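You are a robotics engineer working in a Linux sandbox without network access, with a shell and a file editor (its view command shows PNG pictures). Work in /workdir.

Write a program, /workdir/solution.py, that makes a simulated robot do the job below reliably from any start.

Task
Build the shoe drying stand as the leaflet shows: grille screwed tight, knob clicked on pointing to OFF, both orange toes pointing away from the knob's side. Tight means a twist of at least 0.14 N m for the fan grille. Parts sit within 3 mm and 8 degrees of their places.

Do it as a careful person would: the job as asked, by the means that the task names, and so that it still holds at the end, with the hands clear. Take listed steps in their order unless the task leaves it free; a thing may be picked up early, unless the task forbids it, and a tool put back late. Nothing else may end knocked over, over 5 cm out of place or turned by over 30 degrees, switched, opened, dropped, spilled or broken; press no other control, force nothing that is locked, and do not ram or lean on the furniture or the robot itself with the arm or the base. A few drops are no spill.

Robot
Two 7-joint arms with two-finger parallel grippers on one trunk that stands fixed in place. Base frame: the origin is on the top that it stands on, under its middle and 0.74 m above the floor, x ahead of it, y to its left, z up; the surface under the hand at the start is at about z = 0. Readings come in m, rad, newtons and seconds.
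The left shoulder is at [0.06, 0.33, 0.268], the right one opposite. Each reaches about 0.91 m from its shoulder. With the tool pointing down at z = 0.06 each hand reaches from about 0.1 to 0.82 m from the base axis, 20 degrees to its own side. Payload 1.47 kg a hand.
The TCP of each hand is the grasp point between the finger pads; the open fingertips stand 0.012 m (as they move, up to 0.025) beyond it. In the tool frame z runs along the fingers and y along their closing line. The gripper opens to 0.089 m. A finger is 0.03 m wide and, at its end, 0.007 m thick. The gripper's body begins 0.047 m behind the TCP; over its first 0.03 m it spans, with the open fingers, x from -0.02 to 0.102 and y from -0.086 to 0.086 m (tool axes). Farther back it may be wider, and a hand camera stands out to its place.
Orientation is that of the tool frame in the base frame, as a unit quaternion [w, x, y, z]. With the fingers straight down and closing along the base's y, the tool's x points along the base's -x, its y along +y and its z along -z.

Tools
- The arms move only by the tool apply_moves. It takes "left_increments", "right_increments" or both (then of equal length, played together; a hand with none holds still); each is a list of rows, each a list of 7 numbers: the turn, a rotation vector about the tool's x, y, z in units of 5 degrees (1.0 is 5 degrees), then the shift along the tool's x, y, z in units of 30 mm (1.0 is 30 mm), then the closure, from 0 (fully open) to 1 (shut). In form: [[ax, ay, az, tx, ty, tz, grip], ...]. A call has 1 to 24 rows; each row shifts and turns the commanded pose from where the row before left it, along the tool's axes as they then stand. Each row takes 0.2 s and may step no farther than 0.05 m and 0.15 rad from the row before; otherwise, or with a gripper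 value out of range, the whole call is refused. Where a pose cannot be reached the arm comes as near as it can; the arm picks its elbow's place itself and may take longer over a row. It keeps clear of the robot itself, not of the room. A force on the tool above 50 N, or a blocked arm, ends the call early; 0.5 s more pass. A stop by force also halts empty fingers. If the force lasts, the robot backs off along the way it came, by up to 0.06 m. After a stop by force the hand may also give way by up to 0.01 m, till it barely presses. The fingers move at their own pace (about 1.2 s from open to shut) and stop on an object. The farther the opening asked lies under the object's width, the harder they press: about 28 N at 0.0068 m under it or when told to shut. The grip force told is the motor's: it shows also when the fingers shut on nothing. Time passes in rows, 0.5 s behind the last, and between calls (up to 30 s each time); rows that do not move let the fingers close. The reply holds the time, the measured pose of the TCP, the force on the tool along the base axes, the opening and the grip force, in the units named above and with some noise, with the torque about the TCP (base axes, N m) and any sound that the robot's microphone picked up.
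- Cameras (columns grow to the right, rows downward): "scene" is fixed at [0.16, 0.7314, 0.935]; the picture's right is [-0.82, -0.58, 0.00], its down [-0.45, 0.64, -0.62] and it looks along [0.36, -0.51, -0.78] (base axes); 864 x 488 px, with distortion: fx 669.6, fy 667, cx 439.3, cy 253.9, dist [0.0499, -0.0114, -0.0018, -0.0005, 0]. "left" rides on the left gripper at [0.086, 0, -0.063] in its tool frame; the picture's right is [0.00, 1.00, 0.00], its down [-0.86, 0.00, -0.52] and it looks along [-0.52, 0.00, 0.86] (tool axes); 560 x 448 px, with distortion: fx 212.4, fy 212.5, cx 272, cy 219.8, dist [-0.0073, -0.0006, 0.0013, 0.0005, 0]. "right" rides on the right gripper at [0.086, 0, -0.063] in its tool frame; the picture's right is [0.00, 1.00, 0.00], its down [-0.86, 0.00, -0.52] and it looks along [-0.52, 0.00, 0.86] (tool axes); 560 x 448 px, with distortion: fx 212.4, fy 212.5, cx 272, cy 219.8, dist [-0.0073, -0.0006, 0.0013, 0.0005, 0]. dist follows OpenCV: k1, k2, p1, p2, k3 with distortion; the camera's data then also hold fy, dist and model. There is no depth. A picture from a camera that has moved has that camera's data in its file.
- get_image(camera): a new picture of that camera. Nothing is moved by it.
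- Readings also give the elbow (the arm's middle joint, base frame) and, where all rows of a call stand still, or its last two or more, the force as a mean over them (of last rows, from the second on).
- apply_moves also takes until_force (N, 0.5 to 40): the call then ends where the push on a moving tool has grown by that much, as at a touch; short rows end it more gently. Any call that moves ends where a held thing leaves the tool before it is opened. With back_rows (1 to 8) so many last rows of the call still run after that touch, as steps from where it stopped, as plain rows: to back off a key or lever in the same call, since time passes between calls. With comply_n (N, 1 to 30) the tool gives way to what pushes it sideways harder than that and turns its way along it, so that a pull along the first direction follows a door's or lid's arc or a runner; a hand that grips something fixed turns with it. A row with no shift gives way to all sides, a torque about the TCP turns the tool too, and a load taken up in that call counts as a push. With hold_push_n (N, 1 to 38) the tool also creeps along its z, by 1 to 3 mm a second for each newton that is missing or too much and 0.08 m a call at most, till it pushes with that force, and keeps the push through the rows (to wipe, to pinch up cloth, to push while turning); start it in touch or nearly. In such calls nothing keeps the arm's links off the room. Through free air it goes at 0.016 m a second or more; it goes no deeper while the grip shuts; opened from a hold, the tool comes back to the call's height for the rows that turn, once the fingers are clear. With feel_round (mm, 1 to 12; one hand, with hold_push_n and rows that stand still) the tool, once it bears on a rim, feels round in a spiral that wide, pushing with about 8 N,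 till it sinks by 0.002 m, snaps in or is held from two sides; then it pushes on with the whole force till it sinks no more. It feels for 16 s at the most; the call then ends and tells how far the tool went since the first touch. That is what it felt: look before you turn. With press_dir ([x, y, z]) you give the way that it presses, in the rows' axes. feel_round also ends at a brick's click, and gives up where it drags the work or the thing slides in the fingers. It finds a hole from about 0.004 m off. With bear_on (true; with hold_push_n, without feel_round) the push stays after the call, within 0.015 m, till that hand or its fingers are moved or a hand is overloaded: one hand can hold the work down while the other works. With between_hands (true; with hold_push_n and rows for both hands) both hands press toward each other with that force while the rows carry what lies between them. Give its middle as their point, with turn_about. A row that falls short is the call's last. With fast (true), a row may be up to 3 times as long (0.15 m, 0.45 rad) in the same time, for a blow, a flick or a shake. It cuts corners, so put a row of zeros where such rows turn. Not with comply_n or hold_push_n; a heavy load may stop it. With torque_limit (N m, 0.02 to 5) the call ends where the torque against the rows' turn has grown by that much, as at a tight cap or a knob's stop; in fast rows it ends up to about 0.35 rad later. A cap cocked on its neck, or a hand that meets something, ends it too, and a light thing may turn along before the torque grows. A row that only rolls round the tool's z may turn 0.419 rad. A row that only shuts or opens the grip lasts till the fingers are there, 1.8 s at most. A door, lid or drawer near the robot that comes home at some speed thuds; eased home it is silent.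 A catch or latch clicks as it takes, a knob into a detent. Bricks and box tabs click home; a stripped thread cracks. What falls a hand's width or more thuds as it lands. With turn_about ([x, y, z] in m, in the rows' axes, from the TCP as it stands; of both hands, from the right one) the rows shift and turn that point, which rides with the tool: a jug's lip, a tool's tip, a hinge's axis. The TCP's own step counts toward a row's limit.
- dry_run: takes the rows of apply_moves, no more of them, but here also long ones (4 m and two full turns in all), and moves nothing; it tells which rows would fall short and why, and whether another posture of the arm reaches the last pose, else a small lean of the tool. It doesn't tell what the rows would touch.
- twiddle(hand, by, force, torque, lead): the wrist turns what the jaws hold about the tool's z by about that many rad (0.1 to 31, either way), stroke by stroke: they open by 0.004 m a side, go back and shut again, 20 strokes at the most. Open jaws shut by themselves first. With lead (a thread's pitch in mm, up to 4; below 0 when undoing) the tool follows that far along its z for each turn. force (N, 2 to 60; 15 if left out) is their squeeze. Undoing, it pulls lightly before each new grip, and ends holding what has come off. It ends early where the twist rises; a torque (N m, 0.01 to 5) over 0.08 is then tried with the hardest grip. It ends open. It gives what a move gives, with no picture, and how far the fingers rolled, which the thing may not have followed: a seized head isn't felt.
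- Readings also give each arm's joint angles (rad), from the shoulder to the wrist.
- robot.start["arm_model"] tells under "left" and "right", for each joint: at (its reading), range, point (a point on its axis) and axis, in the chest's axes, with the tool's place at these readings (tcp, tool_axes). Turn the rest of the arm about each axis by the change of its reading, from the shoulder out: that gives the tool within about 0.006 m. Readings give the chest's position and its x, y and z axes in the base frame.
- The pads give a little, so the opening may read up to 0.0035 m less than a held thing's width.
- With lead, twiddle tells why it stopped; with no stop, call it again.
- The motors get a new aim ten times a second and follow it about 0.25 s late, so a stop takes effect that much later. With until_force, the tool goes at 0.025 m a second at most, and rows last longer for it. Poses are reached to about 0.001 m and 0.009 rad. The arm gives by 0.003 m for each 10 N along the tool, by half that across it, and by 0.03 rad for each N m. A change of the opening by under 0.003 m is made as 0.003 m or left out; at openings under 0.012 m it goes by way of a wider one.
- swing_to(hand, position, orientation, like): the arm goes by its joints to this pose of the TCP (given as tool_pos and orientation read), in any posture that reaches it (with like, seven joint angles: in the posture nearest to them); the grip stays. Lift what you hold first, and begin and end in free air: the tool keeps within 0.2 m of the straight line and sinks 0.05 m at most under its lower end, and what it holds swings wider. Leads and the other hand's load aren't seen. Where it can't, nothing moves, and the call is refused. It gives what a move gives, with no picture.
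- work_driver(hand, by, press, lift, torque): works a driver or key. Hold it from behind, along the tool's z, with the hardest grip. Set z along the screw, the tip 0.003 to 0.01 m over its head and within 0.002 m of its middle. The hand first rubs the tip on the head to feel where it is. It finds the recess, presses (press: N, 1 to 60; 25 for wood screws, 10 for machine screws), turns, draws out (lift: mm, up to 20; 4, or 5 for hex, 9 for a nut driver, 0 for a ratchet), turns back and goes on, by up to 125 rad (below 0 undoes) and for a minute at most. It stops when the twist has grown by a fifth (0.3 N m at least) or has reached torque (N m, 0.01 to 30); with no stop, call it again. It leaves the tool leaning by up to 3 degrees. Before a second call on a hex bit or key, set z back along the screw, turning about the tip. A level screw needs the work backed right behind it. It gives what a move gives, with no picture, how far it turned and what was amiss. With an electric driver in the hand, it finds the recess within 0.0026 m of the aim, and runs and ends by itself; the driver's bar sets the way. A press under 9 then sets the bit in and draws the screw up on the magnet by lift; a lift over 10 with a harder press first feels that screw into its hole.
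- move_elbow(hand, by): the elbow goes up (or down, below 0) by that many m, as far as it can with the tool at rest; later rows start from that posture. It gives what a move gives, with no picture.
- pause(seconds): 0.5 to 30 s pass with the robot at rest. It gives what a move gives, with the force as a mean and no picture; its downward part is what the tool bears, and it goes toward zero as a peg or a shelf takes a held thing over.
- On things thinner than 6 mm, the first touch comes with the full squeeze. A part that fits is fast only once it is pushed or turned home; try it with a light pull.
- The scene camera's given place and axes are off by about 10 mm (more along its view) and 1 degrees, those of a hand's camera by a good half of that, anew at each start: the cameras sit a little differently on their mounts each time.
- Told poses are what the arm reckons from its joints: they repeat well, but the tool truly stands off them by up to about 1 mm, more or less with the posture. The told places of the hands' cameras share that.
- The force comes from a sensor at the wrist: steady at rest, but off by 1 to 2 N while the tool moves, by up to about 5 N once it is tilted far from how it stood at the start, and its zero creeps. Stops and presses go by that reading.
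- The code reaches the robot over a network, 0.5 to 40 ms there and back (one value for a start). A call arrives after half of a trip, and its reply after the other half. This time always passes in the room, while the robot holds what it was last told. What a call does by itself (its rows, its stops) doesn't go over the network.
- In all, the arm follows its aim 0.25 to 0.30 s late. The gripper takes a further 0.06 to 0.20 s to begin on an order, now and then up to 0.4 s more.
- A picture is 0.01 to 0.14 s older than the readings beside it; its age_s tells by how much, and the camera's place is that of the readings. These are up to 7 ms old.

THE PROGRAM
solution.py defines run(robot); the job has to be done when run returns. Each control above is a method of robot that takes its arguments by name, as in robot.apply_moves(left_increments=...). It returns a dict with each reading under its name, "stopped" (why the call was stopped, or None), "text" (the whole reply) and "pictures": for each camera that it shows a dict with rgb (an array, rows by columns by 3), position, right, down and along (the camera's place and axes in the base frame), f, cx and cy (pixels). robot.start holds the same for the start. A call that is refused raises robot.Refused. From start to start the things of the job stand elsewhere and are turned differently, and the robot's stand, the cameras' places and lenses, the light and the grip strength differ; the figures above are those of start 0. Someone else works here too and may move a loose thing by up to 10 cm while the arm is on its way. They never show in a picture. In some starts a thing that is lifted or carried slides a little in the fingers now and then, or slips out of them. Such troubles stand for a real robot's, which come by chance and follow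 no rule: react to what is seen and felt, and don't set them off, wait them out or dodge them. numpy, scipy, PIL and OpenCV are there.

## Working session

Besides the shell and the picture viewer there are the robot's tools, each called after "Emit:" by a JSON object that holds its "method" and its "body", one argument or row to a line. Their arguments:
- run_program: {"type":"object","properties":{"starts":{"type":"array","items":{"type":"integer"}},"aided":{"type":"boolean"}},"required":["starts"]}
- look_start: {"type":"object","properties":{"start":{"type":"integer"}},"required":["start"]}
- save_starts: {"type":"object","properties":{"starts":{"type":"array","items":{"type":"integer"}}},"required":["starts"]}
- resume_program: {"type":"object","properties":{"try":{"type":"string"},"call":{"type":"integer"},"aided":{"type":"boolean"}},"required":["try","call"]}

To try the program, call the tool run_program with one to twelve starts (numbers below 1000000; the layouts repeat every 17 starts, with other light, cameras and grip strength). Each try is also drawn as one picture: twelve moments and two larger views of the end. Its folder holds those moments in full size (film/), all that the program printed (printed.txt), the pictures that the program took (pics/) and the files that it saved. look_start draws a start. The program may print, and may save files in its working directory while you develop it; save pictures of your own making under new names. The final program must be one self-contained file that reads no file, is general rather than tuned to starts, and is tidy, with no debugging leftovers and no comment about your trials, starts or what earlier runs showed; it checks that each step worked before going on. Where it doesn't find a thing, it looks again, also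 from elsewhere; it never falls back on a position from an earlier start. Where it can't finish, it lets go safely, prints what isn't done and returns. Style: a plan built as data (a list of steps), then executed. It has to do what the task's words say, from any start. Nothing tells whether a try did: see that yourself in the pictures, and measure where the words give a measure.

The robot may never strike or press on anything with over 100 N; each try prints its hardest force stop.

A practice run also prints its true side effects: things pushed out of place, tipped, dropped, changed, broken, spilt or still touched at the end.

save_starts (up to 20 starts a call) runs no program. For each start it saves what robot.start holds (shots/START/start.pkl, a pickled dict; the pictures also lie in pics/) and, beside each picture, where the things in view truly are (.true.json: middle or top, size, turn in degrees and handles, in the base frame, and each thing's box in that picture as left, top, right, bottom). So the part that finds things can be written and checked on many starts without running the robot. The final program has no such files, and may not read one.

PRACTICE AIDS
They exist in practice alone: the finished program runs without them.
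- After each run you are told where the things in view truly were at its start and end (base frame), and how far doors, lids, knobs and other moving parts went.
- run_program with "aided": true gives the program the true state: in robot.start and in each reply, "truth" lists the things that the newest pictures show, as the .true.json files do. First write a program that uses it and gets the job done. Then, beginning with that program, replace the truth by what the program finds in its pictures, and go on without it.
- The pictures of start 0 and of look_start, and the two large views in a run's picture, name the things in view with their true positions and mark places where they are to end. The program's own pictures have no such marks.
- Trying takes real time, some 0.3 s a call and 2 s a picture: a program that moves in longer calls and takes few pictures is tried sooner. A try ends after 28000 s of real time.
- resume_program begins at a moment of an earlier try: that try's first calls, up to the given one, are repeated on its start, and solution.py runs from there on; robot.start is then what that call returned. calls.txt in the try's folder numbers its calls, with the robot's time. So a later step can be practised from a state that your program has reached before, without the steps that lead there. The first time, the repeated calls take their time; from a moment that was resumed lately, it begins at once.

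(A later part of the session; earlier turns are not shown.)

```bash
cd /workdir; cat src/h_build.py
```

```text
# ---------------------------------------------------------------- the work

IN_FINGERS = np.array([0.0005, 0.0005, 0.01, 0, 0.3, 0])
ASIDE = [(0, 0), (-1.5, 0), (1.5, 0), (0, 1.5), (0, -1.5), (-3, 0), (3, 0)]      # mm, across the tool
TIGHT = 0.22            # N m, with a margin over what the task asks


class Builder(Watcher):
    """The steps of the job. Each does only what is still missing, so that it can be run again after trouble."""

    def __init__(self, robot):
        super().__init__(robot)
        self.planner = Planner(self.arms, self.scene)

    def rehearse(self, hold, move):
        """Make sure by a dry run that the arm gets to the hold, and on to the end of the move."""
        arm, legs, start = hold.arm, [], hold.arm.here
        for stage, load in [(hold, None), (move, hold)][:2 if move else 1]:
            with self.planner.trying(arm, stage.tool):
                legs += [*self.way(arm, start, stage.hover, load), arm.polar(stage.tool)[None]]
                if not arm.could_follow(legs):
                    raise Trouble(f"the {arm.hand} arm would be in the robot's own way")
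            start = arm.within_reach(arm.polar(stage.tool), 0.02)

    def approach(self, hold, move=None):
        """Look at a thing from just above, and go down to it."""
        arm, thing, planned = hold.arm, hold.thing, hold.thing.pose
        self.make_room_for(arm)
        if arm.opening > hold.opening + 0.003:
            arm.set_opening(hold.opening)
        self.rehearse(hold, move)
        with self.planner.trying(arm, hold.tool):
            self.suspect = thing.middle
            self.steer(arm, hold.hover)
            arm.set_opening(hold.opening)
            self.review_near(hold.tool[:3, 3], self.look(arm),
                             aim=self.scene.base if thing in self.scene.seated.values() else thing)
            if thing.upright and not thing.kind.period:
                tool = shift(*(thing.pose - planned)[:3, 3]) @ hold.tool
            else:
                tool = thing.pose @ inverse(planned) @ hold.tool
            if gap(tool, hold.tool)[0] > LEEWAY:
                raise Trouble(f"the {thing.kind.name} has moved")
            arm.lower(tool)

    def take(self, hold, move=None):
        """Grip a thing and see how it sits between the fingers."""
        arm, thing = hold.arm, hold.thing
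        self.approach(hold, move)
        with self.planner.trying(arm, hold.tool):
            arm.set_opening(0)
            if hold.slipped or arm.opening > hold.opening - 0.01:
                arm.set_opening(hold.opening)
                raise Trouble(f"the fingers did not shut rightly on the {thing.kind.name}")
        self.hold = hold
        if arm.opening > hold.width + 0.004:        # held by its corners, it has not turned
            hold.grip = inverse(arm.pose) @ thing.pose
        elif thing.upright and thing is not self.scene.base:
            squared = inverse(thing.pose) @ arm.pose @ hold.grip
            thing.pose = thing.pose @ shift(*squared[:2, 3]) @ turn("z", 0 if thing.kind.round else heading(squared))
            expected = thing.pose
            fit([thing], [self.look(arm)], self.scene.known(thing), (5, 3, 2),
                doubt=np.array([0.002, 0.002, 0, 0, 0, 0.1 * (thing.kind is KNOB)]))
            seen, thing.pose = thing.pose, blend(expected, thing.pose, 0.5)
            hold.grip, hold.bias = inverse(arm.pose) @ thing.pose, inverse(thing.pose) @ seen

    def regauge(self, view):
        """See whether the held part has slid in the fingers."""
        hold, arm, part = self.hold, self.hold.arm, self.hold.thing
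        unslid = Thing(part.kind, arm.pose @ hold.grip @ hold.bias)

        def likeness(thing):
            distance, angle = gap(thing.pose, unslid.pose)
            return support(thing, [view], [])[0] + 0.4 * view.colour_step(thing) - 4 * distance - 0.004 * angle

        trials = [Thing(part.kind, shift(z=-depth) @ unslid.pose) for depth in np.arange(0, 0.031, 0.003)]
        for trial in trials:
            fit([trial], [view], [], (8, 6, 4, 3, 3, 2), pivot=arm.pose @ shift(z=0.014),
                doubt=IN_FINGERS + [0, 0, 0, 0, 0, 0.4 * (part.kind is KNOB)])
        slid = max(trials, key=likeness)
        before, after = (view.project(apply(thing.pose, part.kind.shape.points))[0] for thing in (unslid, slid))
        if np.linalg.norm(after - before, axis=1).mean() > 1.5 and likeness(slid) > likeness(unslid) + 0.1:
            grip = inverse(arm.pose) @ slid.pose @ inverse(hold.bias)
            hold.grip = shift(y=(hold.grip - grip)[1, 3]) @ grip        # the pads leave it no play across them
        part.pose = arm.pose @ hold.grip

    def lift(self):
        """Lift the held part a little; one that turns out to be fast is let go."""
        try:
            self.hold.arm.rise(0.02, until_force=9)
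        except Trouble as trouble:
            if "force" in str(trouble):
                self.let_go(self.hold.opening)
            raise

    def carry(self, move):
        """Bring the held part over its goal, and look at both."""
        hold, arm = self.hold, self.hold.arm
        self.lift()
        self.steer(arm, move.hover)
        if hold.slipped:
            raise Trouble(f"the {hold.thing.kind.name} slipped out")
        view = self.look(arm)
        self.regauge(view)
        with self.planner.trying(arm, move.tool):
            self.review_near(move.goal[:3, 3], view, aim=move.seat and self.scene.base)
        return view

    def let_go(self, opening):
        arm, part = self.hold.arm, self.hold.thing
        part.pose = arm.pose @ self.hold.grip
        arm.set_opening(opening)
        self.hold, self.suspect, self.vouched = None, part.middle, set()
        arm.rise(part.top - apply(arm.pose, arm.cloud(opening))[:, 2].min() + HOVER)

    def set_down(self, move):
        """Stand the held part on the table."""
        arm, part = self.hold.arm, self.hold.thing
        was_lying = (self.hold.tool @ self.hold.grip)[2, 2] < 0.98
        self.carry(move)
        if not arm.go(shift(z=0.008) @ move.tool, 0.01, until_force=6)["stopped"]:
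            arm.go(shift(z=-0.004) @ move.tool, 0.002, until_force=3)
        self.let_go(self.hold.opening)
        part.pose = shift(*(part.pose - move.goal)[:2, 3]) @ move.goal
        self.suspect = part.middle
        if was_lying:
            self.take_stock()
        else:
            self.review_near(part.middle, self.look(arm), aim=part)
        self.suspect = None

    def nudge(self, move):
        """Draw a part along under the shut fingertips, and see where it has got to."""
        arm, part = move.hold.arm, move.hold.thing
        offset = (move.goal - part.pose)[:3, 3]
        self.approach(move.hold)
        arm.go(shift(z=part.middle[2] - part.top - 0.008) @ arm.pose, 0.003, until_force=4)
        arm.go(shift(*offset) @ arm.pose, 0.004, until_force=15, hold_push_n=4,
               press_dir=(DOWN @ arm.pose[:3, :3]).tolist())
        part.pose = shift(*(arm.pose - move.hold.tool)[:2, 3]) @ part.pose
        self.suspect = part.middle
        arm.rise(2 * HOVER)
        arm.set_opening(0.05)
        self.take_stock()

    def restage(self, part, keep_clear=()):
        """Bring a part to a better place. If it can't be taken, draw it out, or else move a neighbour."""
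        room = Thing(ROOM_TO_WORK, shift(*part.middle[:2]))
        distances = {other: apart(other.middle, part.middle) for other in self.scene.loose}
        for candidate in sorted((other for other in distances if distances[other] < 0.18), key=distances.get):
            move = self.planner.restaging(candidate, keep_clear if candidate is part else [*keep_clear, room])
            if move:
                self.take(move.hold, move)
                return self.set_down(move)
            move = self.planner.nudging(part) if candidate is part and (part.top < 0.03 or not part.upright) else None
            if move:
                return self.nudge(move)
        self.suspect = part.middle
        self.planner.shunned.clear()
        raise Trouble(f"there is no way to take the {part.kind.name}")

    @staticmethod
    def start_thread(arm):
        """Turn the held part clockwise under a light push, so that its thread takes."""
        arm.play([[0, 0, 2, 0, 0, 0, 1]] * 8, hold_push_n=6, comply_n=3, torque_limit=TIGHT)
        arm.stand(5, hold_push_n=2, comply_n=2)

    def sink(self, arm, tool, seat):
        """Lower the held part into its seat and push it down; tell whether it went in."""
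        def height():
            return (arm.pose - tool)[2, 3] / MM

        def on_rim():
            return height() > seat.entry - 3

        for above in (12, 4):
            arm.lower(shift(z=(seat.entry + above) * MM) @ tool)
        arm.go(shift(z=(seat.proud - 1) * MM) @ tool, 0.002, until_force=6)
        if seat is GRILLE_SEAT and height() < seat.entry + 4:
            self.start_thread(arm)
            return True
        if seat is not GRILLE_SEAT:
            if on_rim():
                arm.push(12, 8)
            if on_rim() and not seat.on:
                arm.stand(3, hold_push_n=14, feel_round=4)
            for force in (14, 21):
                if not on_rim() and (force == 14 or height() > seat.proud + 1.5):
                    arm.push(force, 7 + round(max(height(), 0) / 1.5))
        if height() < max(seat.proud + 4, seat.entry - 6):
            return True
        arm.rise((seat.entry + 15 - height()) * MM)
        return False

    def locate_seated(self, seat, view):
        """Just where a seated duct stands, now that a part is to go on it."""
        scene, duct = self.scene, self.scene.seated[seat]
        duct.pose = seat.pose(scene.base)
        self.review([duct], [view], leeway=np.inf)
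        if duct.lost:
            scene.unseat(seat)
        self.insist_on([duct])
        fit([duct], [view], scene.known(duct), (4, 3, 2), doubt=np.array([0.001, 0.001, 0, 0, 0, 0]))
        return duct.pose[:2, 3]

    def insert(self, move):
        """Bring the held part to its seat and put it in, trying a little aside if it meets the rim."""
        arm, part, seat, scene = self.hold.arm, self.hold.thing, move.seat, self.scene
        view = self.carry(move)
        move.goal = seat.pose(scene.base) @ turn("z", move.angle)
        if seat.on:
            move.goal[:2, 3] = self.locate_seated(seat.on, view)
        for each in self.arms:
            each.sounds = ""
        with self.planner.trying(arm, move.tool):
            if not any(self.sink(arm, move.tool @ shift(x * MM, y * MM), seat) for x, y in ASIDE):
                raise Trouble(f"the {seat.name} does not go in")
        felt = (arm.pose - move.tool)[2, 3] / MM
        self.let_go(self.hold.width + (0.006 if seat is FAN_SEAT else 0.012))
        view = self.look(arm)
        self.review([scene.base], [view])
        seen = self.gauge(part, seat, [view]) / MM
        height = np.clip(felt, seen - 3, seen)      # a picture from above tells heights only roughly
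        if seat.proud + 2.5 < height < seat.entry - 4:
            height = self.press(part, seat) / MM
        if height > seat.proud + 5:
            raise Trouble(f"the {seat.name} does not sit rightly")
        scene.seated[seat], self.suspect = part, None

    def press(self, part, seat):
        """Press a part down with the shut fingertips, ever harder; tell by how much it then stands too high."""
        holds = self.planner.pressings(part, part.pose[:3, 3], leans=[0])
        if not holds:
            raise Trouble(f"there is no way to press on the {part.kind.name}")
        arm = holds[0].arm
        self.approach(holds[0])
        arm.go(shift(z=-0.012) @ arm.pose, 0.002, until_force=4)
        for force in (22, 30, 38):
            if "snap" not in arm.sounds:
                arm.stand(14, hold_push_n=force, comply_n=4)
        if seat is KNOB_SEAT and "snap" not in arm.sounds:
            arm.go(shift(z=-0.002) @ arm.pose)      # the arm's give makes a few newtons more of this
        arm.go(shift(z=2 * HOVER) @ arm.pose)
        arm.set_opening(0.05)
        return self.gauge(part, seat, [self.look(arm)])

    @contextlib.contextmanager
    def gripping(self, part):
        """Hold a part that stays in its seat."""
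        holds = self.planner.holds(part, Relief(self.scene.obstacles(part)), plain=True)
        if not holds:
            raise Trouble(f"there is no way to get at the {part.kind.name}")
        hold = holds[0]
        self.take(hold)
        try:
            yield hold.arm
        finally:
            self.hold = None
            hold.arm.set_opening(hold.opening)
        hold.arm.rise(0.04)

    def confirm(self, seat, height):
        """A seated part that was gauged has to be mounted anew if it is no longer in."""
        self.suspect = None
        if height > (seat.proud + 5) * MM:
            self.suspect = self.scene.seated[seat].middle
            self.scene.unseat(seat)
            raise Trouble(f"the {seat.name} does not sit rightly")

    # The steps

    def free_hands(self):
        """After trouble, set down what is still held."""
        if self.hold is None:
            return
        hold, arm, thing = self.hold, self.hold.arm, self.hold.thing
        if thing is self.scene.base or hold.slipped:
            arm.set_opening(hold.opening)
            self.hold, thing.lost, self.suspect = None, True, arm.pose[:3, 3]
            return
        if arm.at_its_end:
            self.unwind(arm)
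        thing.pose = arm.pose @ hold.grip
        hold.tool = arm.pose
        obstacles = self.scene.obstacles(thing)
        spots = self.planner.spots(thing, obstacles)
        for rest in thing.kind.rests:
            for _, pose in fit_for([hold], rest):
                for move in self.planner.puttings(hold, pose, spots, Relief(obstacles)):
                    return self.set_down(move)
        raise Trouble(f"there is no place for the {thing.kind.name}")

    def draw_base_near(self):
        base = self.scene.base
        for _ in range(20):
            if GRILLE_SEAT in self.scene.seated or self.planner.seats_in_reach(np.zeros((1, 3)))[0] > 0.008:
                return
            offset, in_lane = self.planner.lane()
            if in_lane:
                self.restage(in_lane[0], [Thing(BASE, shift(*offset * share) @ base.pose) for share in (0.5, 1)])
                continue
            length = np.linalg.norm(offset)
            move = self.planner.dragging(offset * min(length + 0.008, 0.1) / length)
            if move is None:
                raise Trouble("there is no way to draw the base near")
            self.drag(move)
        raise Trouble("the base is not within reach")

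    def drag(self, move):
        arm, base = move.hold.arm, self.scene.base
        offset = (move.goal - base.pose)[:3, 3]
        self.take(move.hold)
        arm.go(shift(*offset) @ arm.pose, 0.006, until_force=35)
        self.scene.move(base, shift(*((arm.pose @ move.hold.grip) - base.pose)[:2, 3]) @ base.pose)
        arm.set_opening(FULL_OPENING)
        self.hold = None
        arm.rise(0.1)
        view = self.look(arm)
        self.scene.move(base, settle(base, [view], self.scene.known(base))[0].pose)
        self.review_near(base.middle, view, aim=base)
        self.suspect = None

    def lay_out(self):
        """Fetch the parts that will be hard to get at once the stand has grown."""
        scene = self.scene
        for part in [] if scene.seated else scene.loose:
            seats = [seat for seat in SEATS if seat.kind is part.kind]
            built = [Thing(seat.kind, seat.pose(scene.base)) for seat in SEATS[:SEATS.index(seats[-1])]]
            move = self.planner.mounting(part, seats[-1:], scene.obstacles(*scene.loose) + built) or (
                self.planner.mounting(part, seats[:-1], scene.obstacles(*scene.loose) + [
                    thing for thing in built if thing.kind is not part.kind]))
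            if move is None or move.hold.cost > 1.5:
                self.restage(part)

    def mount(self, *seats):
        for count in itertools.count():
            waiting = [seat for seat in seats if seat not in self.scene.seated]
            if not waiting:
                return
            if count > 6 * len(seats):
                raise Trouble(f"the {waiting[0].name} can't be brought to its seat")
            parts = [part for part in self.scene.loose if part.kind is waiting[0].kind]
            moves = [self.planner.mounting(part, waiting, self.scene.obstacles(part)) for part in parts]
            if any(moves):
                move = min(filter(None, moves), key=lambda move: move.cost)
                self.take(move.hold, move)
                self.insert(move)
            else:
                self.restage(parts[0])

    def screw_tight(self, seat):
        if seat in self.scene.fastened:
            return
        part = self.scene.seated[seat]
        with self.gripping(part) as arm:
            self.start_thread(arm)
            replies = (arm.command("twiddle", hand=arm.hand, by=15, force=20, torque=TIGHT, lead=3) for _ in range(2))
            tight = any("torque" in (reply["stopped"] or "") for reply in replies)
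        height = self.gauge(part, seat, [self.look(arm)])
        self.confirm(seat, height)
        if not tight or height > 0.003:
            raise Trouble(f"the {seat.name} is not screwed down")
        self.scene.fastened.add(seat)

    def point_to_off(self, seat):
        part = self.scene.seated[seat]

        def error():
            return heading(inverse(seat.pose(self.scene.base)) @ part.pose)

        for _ in range(4):
            if abs(error()) < 3.5:
                return
            with self.gripping(part) as arm:
                arm.go(part.pose @ turn("z", -error()) @ inverse(part.pose) @ arm.pose, torque_limit=0.3)
                part.pose = part.pose @ turn("z", -error())
            self.confirm(seat, self.gauge(part, seat, [self.look(arm)]))
        raise Trouble(f"the {seat.name} does not point to OFF")

    def click_home(self, seat):
        def clicked():
            return seat in self.scene.fastened or any("snap" in arm.sounds for arm in self.arms)

        if not clicked():
            self.confirm(seat, self.press(self.scene.seated[seat], seat))
        if not clicked():
            raise Trouble(f"the {seat.name} has not clicked home")
        self.scene.fastened.add(seat)

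    def see_straight(self, seat):
        """A thin part can wedge askew in its slot, which shows only from the side."""
        if seat not in self.scene.fastened:
            part = self.scene.seated[seat]
            self.confirm(seat, self.gauge(part, seat, self.look_at(part.middle)))
            self.scene.fastened.add(seat)

    def inspect(self):
        """Look at the stand from all round to see that what is only plugged in is still there.
        Each stack is judged by its top, since that hides how high the parts under it stand."""
        scene = self.scene
        views = self.look_at(scene.base.middle, height=0.3)
        self.review([scene.base], views)
        self.insist_on([scene.base])
        for seat in reversed(SEATS[SEATS.index(FILTER_SEAT):]):
            part, covered = scene.seated[seat], any(other.on is seat for other in scene.seated)
            if not covered and self.gauge(part, seat, views) > seat.entry / 2 * MM:
                self.suspect = part.middle
                scene.unseat(seat)
        if len(scene.seated) < len(SEATS):
            raise Trouble("a part is no longer in its seat")

    def stand_clear(self):
        for arm in self.arms:
            self.park(arm)
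        for arm in self.arms:
            with contextlib.suppress(*self.troubles):
                self.steer(arm, self.station(arm, *AT_REST))

    def withdraw(self):
        """Give up: set down what is held, if need be right below, and take the hands away."""
            self.free_hands()
        with contextlib.suppress(*self.troubles):
            if self.hold:
                arm = self.hold.arm
                arm.go(shift(z=-arm.pose[2, 3]) @ arm.pose, until_force=3)
                self.let_go(self.hold.opening)
        for arm in self.arms:
            with contextlib.suppress(*self.troubles):
                self.park(arm)


@dataclass
class Step:
    aim: str
    action: callable
    seats: list = ()


PLAN = [
    Step("have both hands free", Builder.free_hands),
    Step("find the base and all parts", Builder.take_stock),
    Step("have the base within reach", Builder.draw_base_near),
    Step("lay out the parts that are hard to get at", Builder.lay_out),
    Step("put the fan wheel on its pin", Builder.mount, [FAN_SEAT]),
    Step("set the grille on the housing", Builder.mount, [GRILLE_SEAT]),
    Step("screw the grille tight", Builder.screw_tight, [GRILLE_SEAT]),
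    Step("set the knob on its shaft", Builder.mount, [KNOB_SEAT]),
    Step("point the knob to OFF", Builder.point_to_off, [KNOB_SEAT]),
    Step("click the knob on", Builder.click_home, [KNOB_SEAT]),
    Step("see that the knob still points to OFF", Builder.point_to_off, [KNOB_SEAT]),
    Step("put the filter in its slot", Builder.mount, [FILTER_SEAT]),
    Step("see that the filter sits straight", Builder.see_straight, [FILTER_SEAT]),
    Step("put the long ducts on the base", Builder.mount, REAR_SEATS + FRONT_SEATS),
    Step("put the short ducts on the rear long ducts", Builder.mount, SHORT_SEATS),
    Step("put the nozzles on the short ducts, toes away from the knob's side", Builder.mount, NOZZLE_SEATS),
    Step("put the paddles on the front long ducts", Builder.mount, PADDLE_SEATS),
    Step("check the stand", Builder.inspect),
    Step("take the hands away", Builder.stand_clear),
]
TRIES_PER_STEP = 8


def run(robot):
    builder, setbacks, number = Builder(robot), collections.Counter(), 0
    while number < len(PLAN):
        step = PLAN[number]
        try:
            step.action(builder, *step.seats)
            number += 1
        except Exception as trouble:        # a failed check, a refused call or a fit that broke down
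            print(f"Trouble at '{step.aim}': {trouble}")
            progress = number, len(builder.scene.seated)
            setbacks[progress] += 1
            if setbacks[progress] >= TRIES_PER_STEP:
                builder.withdraw()
                print("Not done:", "; ".join(step.aim for step in PLAN[number:]))
                return
            number = 0
    print("The stand is built.")
```

```bash
cd /workdir; cat src/f_plan.py
```

```text
# ---------------------------------------------------------------- planning moves

HOVER = 0.025           # the gap left before the last, guarded way down
CRUISE = 0.118          # nothing is carried across the table lower than this
DROP = 0.005            # how far above the table a thing may be let go
MOST_LEAN = 66          # degrees, of the tool from straight down
CROWDING = np.array([np.inf, 3, 1.2, 0.5, 0.15, 0])     # the cost of keeping only so many margins
DOWN = np.array([0, 0, -1.0])


@dataclass(eq=False)
class Hold:
    """A way to take a thing."""
    arm: Arm
    thing: Thing
    width: float            # of the thing between the pads
    opening: float          # of the fingers on their way down
    tool: np.ndarray        # the tool's pose
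    grip: np.ndarray        # the thing's pose in the tool's frame once the fingers have shut
    cost: float
    bias: np.ndarray = field(default_factory=lambda: np.eye(4))     # from there to where the camera sees the thing

    @property
    def hover(self):
        lowest = apply(self.tool, self.arm.cloud(self.opening))[:, 2].min()
        return self.arm.within_reach(self.arm.polar(self.tool), self.thing.top - lowest + HOVER)

    @property
    def slipped(self):
        return self.arm.opening < self.width - 0.004

    @property
    def cloud(self):
        return np.vstack([self.arm.cloud(self.width), apply(self.grip, self.thing.kind.shape.cloud)])


@dataclass(eq=False)
class Move:
    """A thing is taken by a hold and brought to a goal, which may be a seat."""
    hold: Hold
    goal: np.ndarray
    cost: float
    seat: Seat = None
    angle: float = 0        # by which the thing is turned in the seat

    @property
    def tool(self):
        return self.goal @ inverse(self.hold.grip)

    @property
    def hover(self):
        arm = self.hold.arm
        return arm.within_reach(arm.polar(self.tool), HOVER + (self.seat.entry * MM if self.seat else 0.01))


def spare_reach(arm, polar, rise):
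    """How far within the arm's reach these poses stay while they rise by so much."""
    ranges = [arm.radius_range(polar + np.eye(6)[HEIGHT] * height) for height in (0, rise)]
    return np.min([[polar[..., RADIUS] - least, most - polar[..., RADIUS]] for least, most in ranges], axis=(0, 1))


def strain(arm, polar, rise):
    """How awkward these poses are for the arm; infinite for those that it can't take."""
    spare, roll, lean = spare_reach(arm, polar, rise), abs(polar[:, ROLL]), np.hypot(polar[:, 3], polar[:, 4])
    azimuth = np.radians(arm.side * polar[:, AZIMUTH])
    from_other_arm = np.hypot(polar[:, RADIUS] * np.cos(azimuth),
                              polar[:, RADIUS] * np.sin(azimuth) + 2 * abs(arm.shoulder[1]))
    cost = (0.7 * np.exp(-abs(spare) / 0.02) + (roll / 165) ** 4 + (lean / 50) ** 2 + (polar[:, 3] / 50) ** 2
            + 8 * np.maximum(0.36 - from_other_arm, 0))
    return np.where((spare > 0) & (roll + lean / 3 < 160) & (abs(polar[:, AZIMUTH]) < 110), cost, np.inf)


def upright_at(arm, places):
    """Polar poses with the tool straight down at these places."""
    x, y, z = np.moveaxis(places - arm.shoulder * [1, 1, 0], -1, 0)
    return np.stack([np.hypot(x, y), np.degrees(np.arctan2(y, x)), z, 0 * z, 0 * z, 0 * z], -1)


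def route(arm, start, goal, cloud, relief):
    """Legs that lead up, across and down to a polar pose, clear of everything; None if there are none."""
    ends = np.array([start, goal])
    at_ends = relief.margins_kept(arm, ends, cloud).clip(max=2)
    level = np.array([1, 0.007, 0, 0.002, 0.002, 0.002])       # metres of sideways travel for each polar unit
    lowest = np.array([apply(pose, cloud)[:, 2].min() for pose in arm.poses(ends)])
    least = (ends[:, HEIGHT] + np.maximum(CRUISE - lowest, 0)).max()
    heights = np.arange(least, max(least, 0.42) + 0.01, 0.03)
    leans = (1, 0) if abs(ends[:, 3:5]).max() > 5 else (1,)
    for lean, height, inward in itertools.product(leans, heights, (1, 0.8, 0.6)):
        up, over = arm.within_reach(ends, height - ends[:, HEIGHT])
        drawn_in = arm.within_reach(np.array([up, over]) * [inward, 1, 1, lean, lean, 1])
        legs = [arm.leg(a, b) for a, b in itertools.pairwise([start, up, *drawn_in, over, goal])
                if abs(a - b) @ level + abs(a - b)[HEIGHT] > 0.002] or [goal[None]]
        way = np.vstack(legs)
        needs = (at_ends + abs(way[:, None] - ends) @ level // 0.03).min(1).clip(max=4)
        if (relief.margins_kept(arm, way, cloud) >= needs).all():
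            return legs
    return None


def closing_lines(thing, axes):
    """The directions, not far from level, along which a pinch can be taken."""
    if axes != "round":
        lines = [thing.pose[:3, "xyz".index(axis)] for axis in axes]
    elif abs(thing.pose[2, 2]) > 0.98:
        lines = circle(1, 0, steps=24)[:12]
    else:
        lines = [unit(np.cross(thing.pose[:3, 2], DOWN))]
    return [sign * line for line in lines if abs(line[2]) < 0.72 for sign in (1, -1)]


def closing_along(line):
    """The tool's turn in which it closes along a line and points as far down as it can."""
    side = unit(np.cross(line, DOWN))
    return frame(np.c_[side, line, np.cross(side, line)])


def fit_for(holds, rest):
    """Those of the holds that can put their thing into a rest, each with the thing's pose there; the best first."""
    result = []
    for hold in holds:
        kind = hold.thing.kind
        poses = rest @ kind.turns
        pose = poses[(poses @ inverse(hold.grip))[:, 2, 2].argmin()]
        tool = pose @ inverse(hold.grip)
        lean = np.degrees(np.arccos(np.clip(-tool[2, 2], -1, 1)))
        if lean < MOST_LEAN and apply(tool, hold.arm.cloud(hold.opening))[:, 2].min() > 0.002 - DROP:
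            result.append((hold.cost + (lean / 50) ** 2, hold, shift(*-apply(pose, kind.shape.middle)[:2]) @ pose))
    return [(hold, pose) for _, hold, pose in sorted(result, key=lambda entry: entry[0])]


class Planner:
    """Chooses arms, holds and places."""

    def __init__(self, arms, scene):
        self.arms, self.scene = arms, scene
        self.shunned = collections.defaultdict(list)

    @contextlib.contextmanager
    def trying(self, arm, tool):
        """Note a pose if it leads to trouble, so that others are preferred from then on."""
        try:
            yield
        except Trouble:
            self.shunned[arm].append(arm.polar(tool))
            raise

    def rate(self, arm, tools, opening, relief, rise, raised=0.0):
        polar = arm.polar(np.reshape(tools, (-1, 4, 4)))
        cost = strain(arm, polar, rise)
        for failed in self.shunned[arm]:
            nearness = np.exp(-((polar - failed) / [0.05, 6, 0.03, 25, 25, 50]) ** 2)
            cost += 0.5 * nearness[:, :3].prod(1) + 2 * nearness.prod(1)
        fine = np.isfinite(cost)
        if fine.any():
            cost[fine] += CROWDING[relief.margins_kept(arm, arm.within_reach(polar[fine], raised), arm.cloud(opening))]
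        return cost

    def holds(self, thing, relief, plain):
        """The ways to take a thing, the best first. Plain ones come from straight above and serve for mounting.
        Others may lean, or meet the thing askew; it then may turn as the fingers shut."""
        own, result = Relief([thing]), []
        stances = [(0, 0)] if plain else [(lean, share * (0.007 + 0.008 * min(abs(lean) / 40, 1)))
                                          for lean in range(-60, 61, 10) for share in (0, 0.5, 1)]
        for rank, (axes, point, width) in enumerate(thing.kind.pinches[:1 if plain else None]):
            pad = shift(*apply(thing.pose, np.array(point) * MM))
            lifts = np.array([shift(z=up) @ pad for _, up in stances])
            leans = np.array([turn("y", lean) @ shift(z=(10 - fingertip(width)) * MM) for lean, _ in stances])
            firm = np.array([axes != "round" or up < 0.6 * width * MM for _, up in stances])
            twists = [0] if plain or axes == "round" or not thing.upright else [0, 15, -15, 30, -30]
            for line, twist, arm in itertools.product(closing_lines(thing, axes), twists, self.arms):
                askew = abs(twist) + np.degrees(np.arcsin(abs(line[2])))
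                opening = min((width + 14 + 0.7 * askew) * MM, FULL_OPENING)
                squares = lifts @ closing_along(line) @ leans
                tools = lifts @ turn("z", twist) @ closing_along(unit(line * [1, 1, 0])) @ leans
                costs = self.rate(arm, tools, opening, relief, 0.02) + rank + askew / 10 + abs(twist) / 10
                clear = firm & (own.margins_kept(arm, arm.polar(tools), arm.cloud(opening)) > 0)
                result += [Hold(arm, thing, width * MM, opening, tools[i], inverse(squares[i]) @ thing.pose,
                                costs[i] + 60 * stances[i][1]) for i in np.flatnonzero(clear & np.isfinite(costs))]
        return sorted(result, key=lambda hold: hold.cost)

    def pressings(self, part, place, leans):
        """The ways to bring the shut fingertips just over a place on top of a part, the best first."""
        relief, target, result = Relief(self.scene.obstacles(part)), np.r_[place[:2], part.top + 0.008], []
        for arm in self.arms:
            tools = arm.poses(upright_at(arm, target) + [(0, 0, 0, 0, lean, roll) for lean in leans
                                                         for roll in range(-150, 151, 30)])
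            for tool in tools:
                points = apply(tool, arm.cloud(0))
                tool[:3, 3] += target - points[points[:, 2] < points[:, 2].min() + 0.002].mean(0)
            result += [Hold(arm, part, 0, 0, tool, inverse(tool) @ part.pose, cost)
                       for tool, cost in zip(tools, self.rate(arm, tools, 0, relief, 0.02)) if cost < np.inf]
        return sorted(result, key=lambda hold: hold.cost)

    def nudging(self, part):
        """The best move that draws a part toward open table under the shut fingertips, or None."""
        obstacles, moves = self.scene.obstacles(part), []
        relief, shares = Relief(obstacles), np.linspace(0.2, 1, 5)
        places, costs = self.spots(part, obstacles)
        holds = self.pressings(part, part.middle, (0, -20, -40, -55, 25))[:24]

        def onward(offset):
            return (costs + 20 * np.linalg.norm(places - part.middle - offset, axis=1)).min(initial=99)

        for offset in [*circle(0.08, 0, steps=16), *circle(0.04, 0, steps=16)]:
            points = apply(part.pose, part.kind.shape.inner) + (offset * shares[:, None])[:, None]
            cells = cell_of(points)
            free = (points[..., 2] + 0.006 > relief.heights[cells][..., 0]).all() and self.scene.table[cells].all()
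            for hold in holds if free and onward(offset) < onward(0) - 0.15 else []:
                tools = [shift(*offset * share) @ hold.tool for share in shares]
                cost = onward(offset) + hold.cost + self.rate(hold.arm, tools, 0, relief, 0.02).max()
                moves.append(Move(hold, shift(*offset) @ part.pose, cost))
        return min((move for move in moves if move.cost < np.inf), key=lambda move: move.cost, default=None)

    @staticmethod
    def can_be_done(move, relief):
        """Whether there are ways to the thing and from there to its goal."""
        hold, arm = move.hold, move.hold.arm
        start = arm.polar(hold.tool)
        lifted = arm.within_reach(start, 0.02)
        return (relief.margins_kept(arm, arm.leg(start, hold.hover, 0.01), arm.cloud(hold.opening)).min() > 0
                and route(arm, lifted, move.hover, hold.cloud, relief) is not None)

    def mounting(self, part, seats, obstacles):
        """The best move that brings a part straight to one of these seats, or None."""
        relief, moves = Relief(obstacles), []
        holds = self.holds(part, relief, plain=True) if part.upright else []
        for seat, arm in itertools.product(seats, self.arms):
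            trials = [Move(hold, seat.pose(self.scene.base) @ turn("z", angle), hold.cost, seat, angle)
                      for hold in holds if hold.arm is arm for angle in range(0, 360, part.kind.period or 45)]
            if trials:
                costs = self.rate(arm, [trial.tool for trial in trials], trials[0].hold.width + 0.006, relief,
                                  seat.entry * MM + 0.01, raised=0.012)
                moves += [replace(trial, cost=trial.cost + cost) for trial, cost in zip(trials, costs) if cost < np.inf]
        moves.sort(key=lambda move: move.cost)
        return next((move for move in moves[:6] if self.can_be_done(move, relief)), None)

    def spots(self, part, obstacles):
        """Free places on the table and their costs: roomy ones that both arms reach are best."""
        free = self.scene.table & (Relief(obstacles).heights[..., 0] < 0.003)
        places = block(np.arange(0.15, 0.8, 0.025), np.arange(-0.6, 0.6, 0.025), [0])
        room = cv2.distanceTransform(free, cv2.DIST_L2, 5)[cell_of(places)] * CELL
        costs = (25 * np.maximum(0.1 - room, 0) + 20 * np.maximum(0.12 - beside(self.scene.base.pose, places), 0)
                 + np.linalg.norm(places - part.middle, axis=1))
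        for arm in self.arms:
            costs += 2 * np.minimum(strain(arm, upright_at(arm, places + [0, 0, 0.06]), 0.1), 0.7)
        return places[room > 0.05], costs[room > 0.05]

    def puttings(self, hold, rest, spots, relief):
        """For each way that a thing can be turned, the best move that sets it down on a free place; the best first."""
        (places, place_costs), moves = spots, []
        shifts = np.reshape([shift(*place) for place in places], (-1, 4, 4))
        for angle in range(0, 360, 30):
            goals = shifts @ turn("z", angle) @ rest
            tools = goals @ inverse(hold.grip)
            polar, costs = hold.arm.polar(tools), place_costs + hold.cost
            if rest[2, 2] < 0.98:       # to be righted later, a thing had best lie in line with the arm
                costs += 2 * np.sin(np.radians(polar[:, ROLL])) ** 2 + 10 * abs(polar[:, RADIUS] - 0.48)
            best = np.argsort(costs + strain(hold.arm, polar, 0.04))[:20]
            costs = costs[best] + self.rate(hold.arm, tools[best], hold.opening, relief, 0.04, raised=DROP)
            moves += [Move(hold, goals[best[i]], costs[i]) for i in np.argsort(costs)[:1] if costs[i] < np.inf]
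        return sorted(moves, key=lambda move: move.cost)

    def restaging(self, part, keep_clear=()):
        """The best move that stands a part where it can be mounted from; failing that, one that stands it
        anywhere; failing that, one that lays it where it can be righted; failing that, None."""
        obstacles, (upright, *lying) = self.scene.obstacles(part), part.kind.rests
        relief, spots = Relief(obstacles), self.spots(part, [*obstacles, *keep_clear])
        holds = self.holds(part, relief, plain=False)

        def moves_to(rest, holds_at_once):
            options = fit_for(holds, rest)[:36]
            for first in range(0, len(options), holds_at_once):
                moves = [move for hold, pose in options[first:first + holds_at_once]
                         for move in self.puttings(hold, pose, spots, relief)]
                moves.sort(key=lambda move: move.cost)
                yield from (move for move in moves[:24] if self.can_be_done(move, relief))

        seats = [seat for seat in SEATS if seat.kind is part.kind and seat not in self.scene.seated]
        standing = list(itertools.islice(moves_to(upright, 9), 24 if part.upright else 1))
        ready = (move for move in standing if self.mounting(Thing(part.kind, move.goal), seats, obstacles))
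        halfway = (move for rest in lying if not part.upright for move in itertools.islice(moves_to(rest, 1), 24)
                   if fit_for(self.holds(Thing(part.kind, move.goal), relief, plain=False), upright))
        return next(itertools.chain(ready, standing, halfway), None)

    def seats_in_reach(self, offsets):
        """For each shift of the base, by how much the worst seat is within the reach of an arm."""
        spares = []
        for seat in SEATS:
            _, (*_, height), width = seat.kind.pinches[0]
            places = apply(seat.pose(self.scene.base), [0, 0, (height + fingertip(width) - 10) * MM]) + offsets
            spares.append(np.max([spare_reach(arm, upright_at(arm, places), seat.entry * MM + HOVER)
                                  for arm in self.arms], axis=0))
        return np.min(spares, axis=0)

    def lane(self):
        """The shift that brings all seats within reach past the fewest parts, and those parts."""
        scene = self.scene
        offsets = block(np.arange(-0.36, 0.2, 0.01), np.arange(-0.3, 0.3, 0.01), [0])
        offsets = offsets[self.seats_in_reach(offsets) > 0.02]
        corners = apply(scene.base.pose, block((-0.17, 0.17), (-0.09, 0.09), [0]))
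        foot = apply(scene.leaflet.pose, block(np.linspace(-0.21, 0.21, 15), (0, 0.07, 0.14), [0]))

        def passed_at(points):
            return np.min([beside(scene.base.pose, points - offsets[:, None] * share)
                           for share in np.linspace(0.2, 1, 9)], axis=0).min(1)

        in_lane = np.array([passed_at(apply(part.pose, part.kind.shape.points[::4])) < 0.02 for part in scene.loose])
        fine = scene.table[cell_of(corners + offsets[:, None])].all(1) & (passed_at(foot) > 0.02)
        costs = np.linalg.norm(offsets, axis=1) + 0.03 * in_lane.sum(0) - passed_at(foot).clip(max=0.08)
        if not fine.any():
            raise Trouble("there is no place for the base within reach")
        best = np.where(fine, costs, np.inf).argmin()
        return offsets[best], [part for part, flags in zip(scene.loose, in_lane) if flags[best]]

    def dragging(self, offset):
        """The best move that draws the base by so much, or None."""
        base = self.scene.base
        relief, moves = Relief(self.scene.obstacles(base)), []
        for hold in self.holds(base, relief, plain=False)[:40]:
            tools = [shift(*offset * share) @ hold.tool for share in (0.3, 0.6, 1)]
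            cost = hold.cost + self.rate(hold.arm, tools, hold.opening, relief, 0.04).max()
            moves += [Move(hold, shift(*offset) @ base.pose, cost)] if cost < np.inf else []
        return min(moves, key=lambda move: move.cost, default=None)


def beside(base_pose, points):
    """How far these points lie beside the base."""
    return np.linalg.norm(np.maximum(abs(apply(inverse(base_pose), points)[..., :2]) - (0.16, 0.08), 0), axis=-1)
```

```bash
cd /workdir; cat runs/044_start139/printed.txt | tail -30; tail -40 runs/044_start139/trace.txt | cut -c1-260
```

```text
wrist [1.667, 0.887, -1.112, 1.724, -2.735, -1.651, 2.464] -> [0.785, 0.785, 0.295, 1.093, -0.209, 1.995, 0.007]
wrist ([0.557, 0.887, 0.726, 1.079, -0.436, 2.058, 0.173], np.False_) -> [0.061, -0.049, 0.108, 1.66, 0.005, 1.531, -0.129]
drop knob: Trouble at 'set the knob on its shaft': injected
drop front long duct: Trouble at 'put the long ducts on the base': injected
Trouble at 'put the long ducts on the base': the right arm fell short
Trouble at 'have both hands free': the right arm fell short
Trouble at 'have both hands free': the right arm fell short
Trouble at 'have both hands free': the right arm fell short
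Trouble at 'have both hands free': the right arm fell short
Trouble at 'have both hands free': the right arm fell short
Trouble at 'have both hands free': the right arm fell short
Trouble at 'have both hands free': the right arm fell short
Trouble at 'have both hands free': the right arm fell short
Not done: have both hands free; find the base and all parts; wrist; have the base within reach; lay out the parts that are hard to get at; put the fan wheel on its pin; set the grille on the housing; screw the grille tight; set the knob on its shaft; point the knob to OFF; click the knob on; see that the knob still points to OFF; put the filter in its slot; see that the filter sits straight; put the long ducts on the base; put the short ducts on the rear long ducts; put the nozzles on the short ducts, toes away from the knob's side; put the paddles on the front long ducts; check the stand; take the hands away
CHECK worst 356.9 mm 81 deg; rear long duct [ 68.  -87.   -0.4] yaw 0 tilt 0; short duct [-213.  -231.  -131.9] yaw -13 tilt 0; short duct [ 238.   -69.  -131.9] yaw -7 tilt 0; nozzle [ 252.   169.8 -187.1] yaw 64 tilt 0; nozzle [ 128.   169.8 -187.1] yaw 64 tilt 0; paddle [-260.  101. -132.] yaw -81 tilt 0; paddle [  51.  167. -132.] yaw -61 tilt 0
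elbow 0.41 t=1126 cpu 246s calls 628 pics 90
  REFUSED swing_to it found no way there; nothing moved
    #583 r {} z=0.3801 F=[0.1, 0.2, 0.3] M=[-0.04, 0.04, 0.01] w=0.034 right hand out of reach, approached as far as the arm can: row 2 (row 2: joint 1 at its end (1 is at the shoulder); short by 0.001
    #584 r {} z=0.3802 F=[0.1, 0.2, 0.2] M=[-0.04, 0.03, 0.02] w=0.034 right hand out of reach, approached as far as the arm can: row 1 (row 1: joint 1 at its end (1 is at the shoulder); short by 0.001
!!! TROUBLE #584 p90 the right arm fell short
  SWING right [2.745, -0.412, -1.25, 1.644, 2.585, -1.319, -2.674]
  REFUSED swing_to it found no way there; nothing moved
  SETDOWN [ 0.4  60.09  0.08  0.08 50.   -0.09]
    #589 r {} z=0.4005 F=[-0.1, 0.0, -0.1] M=[-0.01, 0.0, 0.01] w=0.034 right hand out of reach, approached as far as the arm can: row 2 (row 2: joint 1 at its end (1 is at the shoulder); short by 0.001
    #590 r {} z=0.4005 F=[0.0, 0.0, -0.1] M=[-0.01, 0.01, 0.01] w=0.034 right hand out of reach, approached as far as the arm can: row 1 (row 1: joint 1 at its end (1 is at the shoulder); short by 0.001
!!! TROUBLE #590 p90 the right arm fell short
  SWING right [2.705, -0.386, -1.244, 1.648, 2.623, -1.3, -2.704]
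  REFUSED swing_to it found no way there; nothing moved
    #595 r {} z=0.3798 F=[-0.1, 0.0, -0.1] M=[0.0, 0.0, 0.01] w=0.034 right hand out of reach, approached as far as the arm can: row 2 (row 2: joint 1 at its end (1 is at the shoulder); short by 0.001
    #596 r {} z=0.3799 F=[0.1, -0.1, -0.2] M=[0.01, 0.01, 0.01] w=0.034 right hand out of reach, approached as far as the arm can: row 1 (row 1: joint 1 at its end (1 is at the shoulder); short by 0.001
!!! TROUBLE #596 p90 the right arm fell short
  SWING right [2.738, -0.394, -1.258, 1.639, 2.609, -1.316, -2.686]
  REFUSED swing_to it found no way there; nothing moved
  SETDOWN [ 0.4  60.09  0.08  0.08 50.   -0.09]
    #601 r {} z=0.4003 F=[-0.3, -0.2, 0.1] M=[0.01, -0.02, 0.0] w=0.034 right hand out of reach, approached as far as the arm can: row 2 (row 2: joint 1 at its end (1 is at the shoulder); short by 0.001
    #602 r {} z=0.4003 F=[-0.4, -0.1, 0.2] M=[0.0, -0.04, -0.01] w=0.034 right hand out of reach, approached as far as the arm can: row 1 (row 1: joint 1 at its end (1 is at the shoulder); short by 0.001
!!! TROUBLE #602 p90 the right arm fell short
  SWING right [2.716, -0.387, -1.244, 1.646, 2.618, -1.306, -2.681]
  REFUSED swing_to it found no way there; nothing moved
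    #607 r {} z=0.3807 F=[0.2, 0.0, -0.6] M=[0.0, 0.03, 0.02] w=0.034 right hand out of reach, approached as far as the arm can: row 2 (row 2: joint 1 at its end (1 is at the shoulder); short by 0.001
    #608 r {} z=0.3806 F=[0.3, 0.0, -0.5] M=[0.0, 0.05, 0.02] w=0.034 right hand out of reach, approached as far as the arm can: row 1 (row 1: joint 1 at its end (1 is at the shoulder); short by 0.001
!!! TROUBLE #608 p90 the right arm fell short
  SWING right [2.719, -0.367, -1.269, 1.634, 2.649, -1.304, -2.704]
  REFUSED swing_to it found no way there; nothing moved
  SETDOWN [ 0.4  60.09  0.08  0.08 50.   -0.09]
    #613 r {} z=0.4003 F=[0.1, -0.5, 0.3] M=[0.06, 0.03, 0.02] w=0.034 right hand out of reach, approached as far as the arm can: row 2 (row 2: joint 1 at its end (1 is at the shoulder); short by 0.001
    #614 r {} z=0.4002 F=[0.2, -0.1, 0.0] M=[0.01, 0.04, 0.02] w=0.034 right hand out of reach, approached as far as the arm can: row 1 (row 1: joint 1 at its end (1 is at the shoulder); short by 0.001
!!! TROUBLE #614 p90 the right arm fell short
  SWING right [2.747, -0.391, -1.258, 1.641, 2.606, -1.318, -2.662]
  REFUSED swing_to it found no way there; nothing moved
    #619 r {} z=0.3809 F=[0.1, -0.5, 0.0] M=[0.06, 0.03, 0.03] w=0.034 right hand out of reach, approached as far as the arm can: row 2 (row 2: joint 1 at its end (1 is at the shoulder); short by 0.001
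    #620 r {} z=0.3806 F=[0.0, -0.5, 0.1] M=[0.07, 0.02, 0.03] w=0.034 right hand out of reach, approached as far as the arm can: row 1 (row 1: joint 1 at its end (1 is at the shoulder); short by 0.001
!!! TROUBLE #620 p90 the right arm fell short
    #621 r {'until_force': 3} z=0.1223 F=[0.1, -0.3, 0.3] M=[0.03, 0.04, 0.03] w=0.034 right hand out of reach, approached as far as the arm can: row 14 (row 14: joint 1 at its end (1 is at the shoulder); short by 0.0
  SWING right [2.876, -0.567, -1.194, 1.662, 2.409, -1.417, -2.496]
     -> [0.305, -0.047, -0.127, 1.658, -0.009, 1.529, 0.005] [ 0.46  9.92  0.38 -0.11  0.01  0.06]
```

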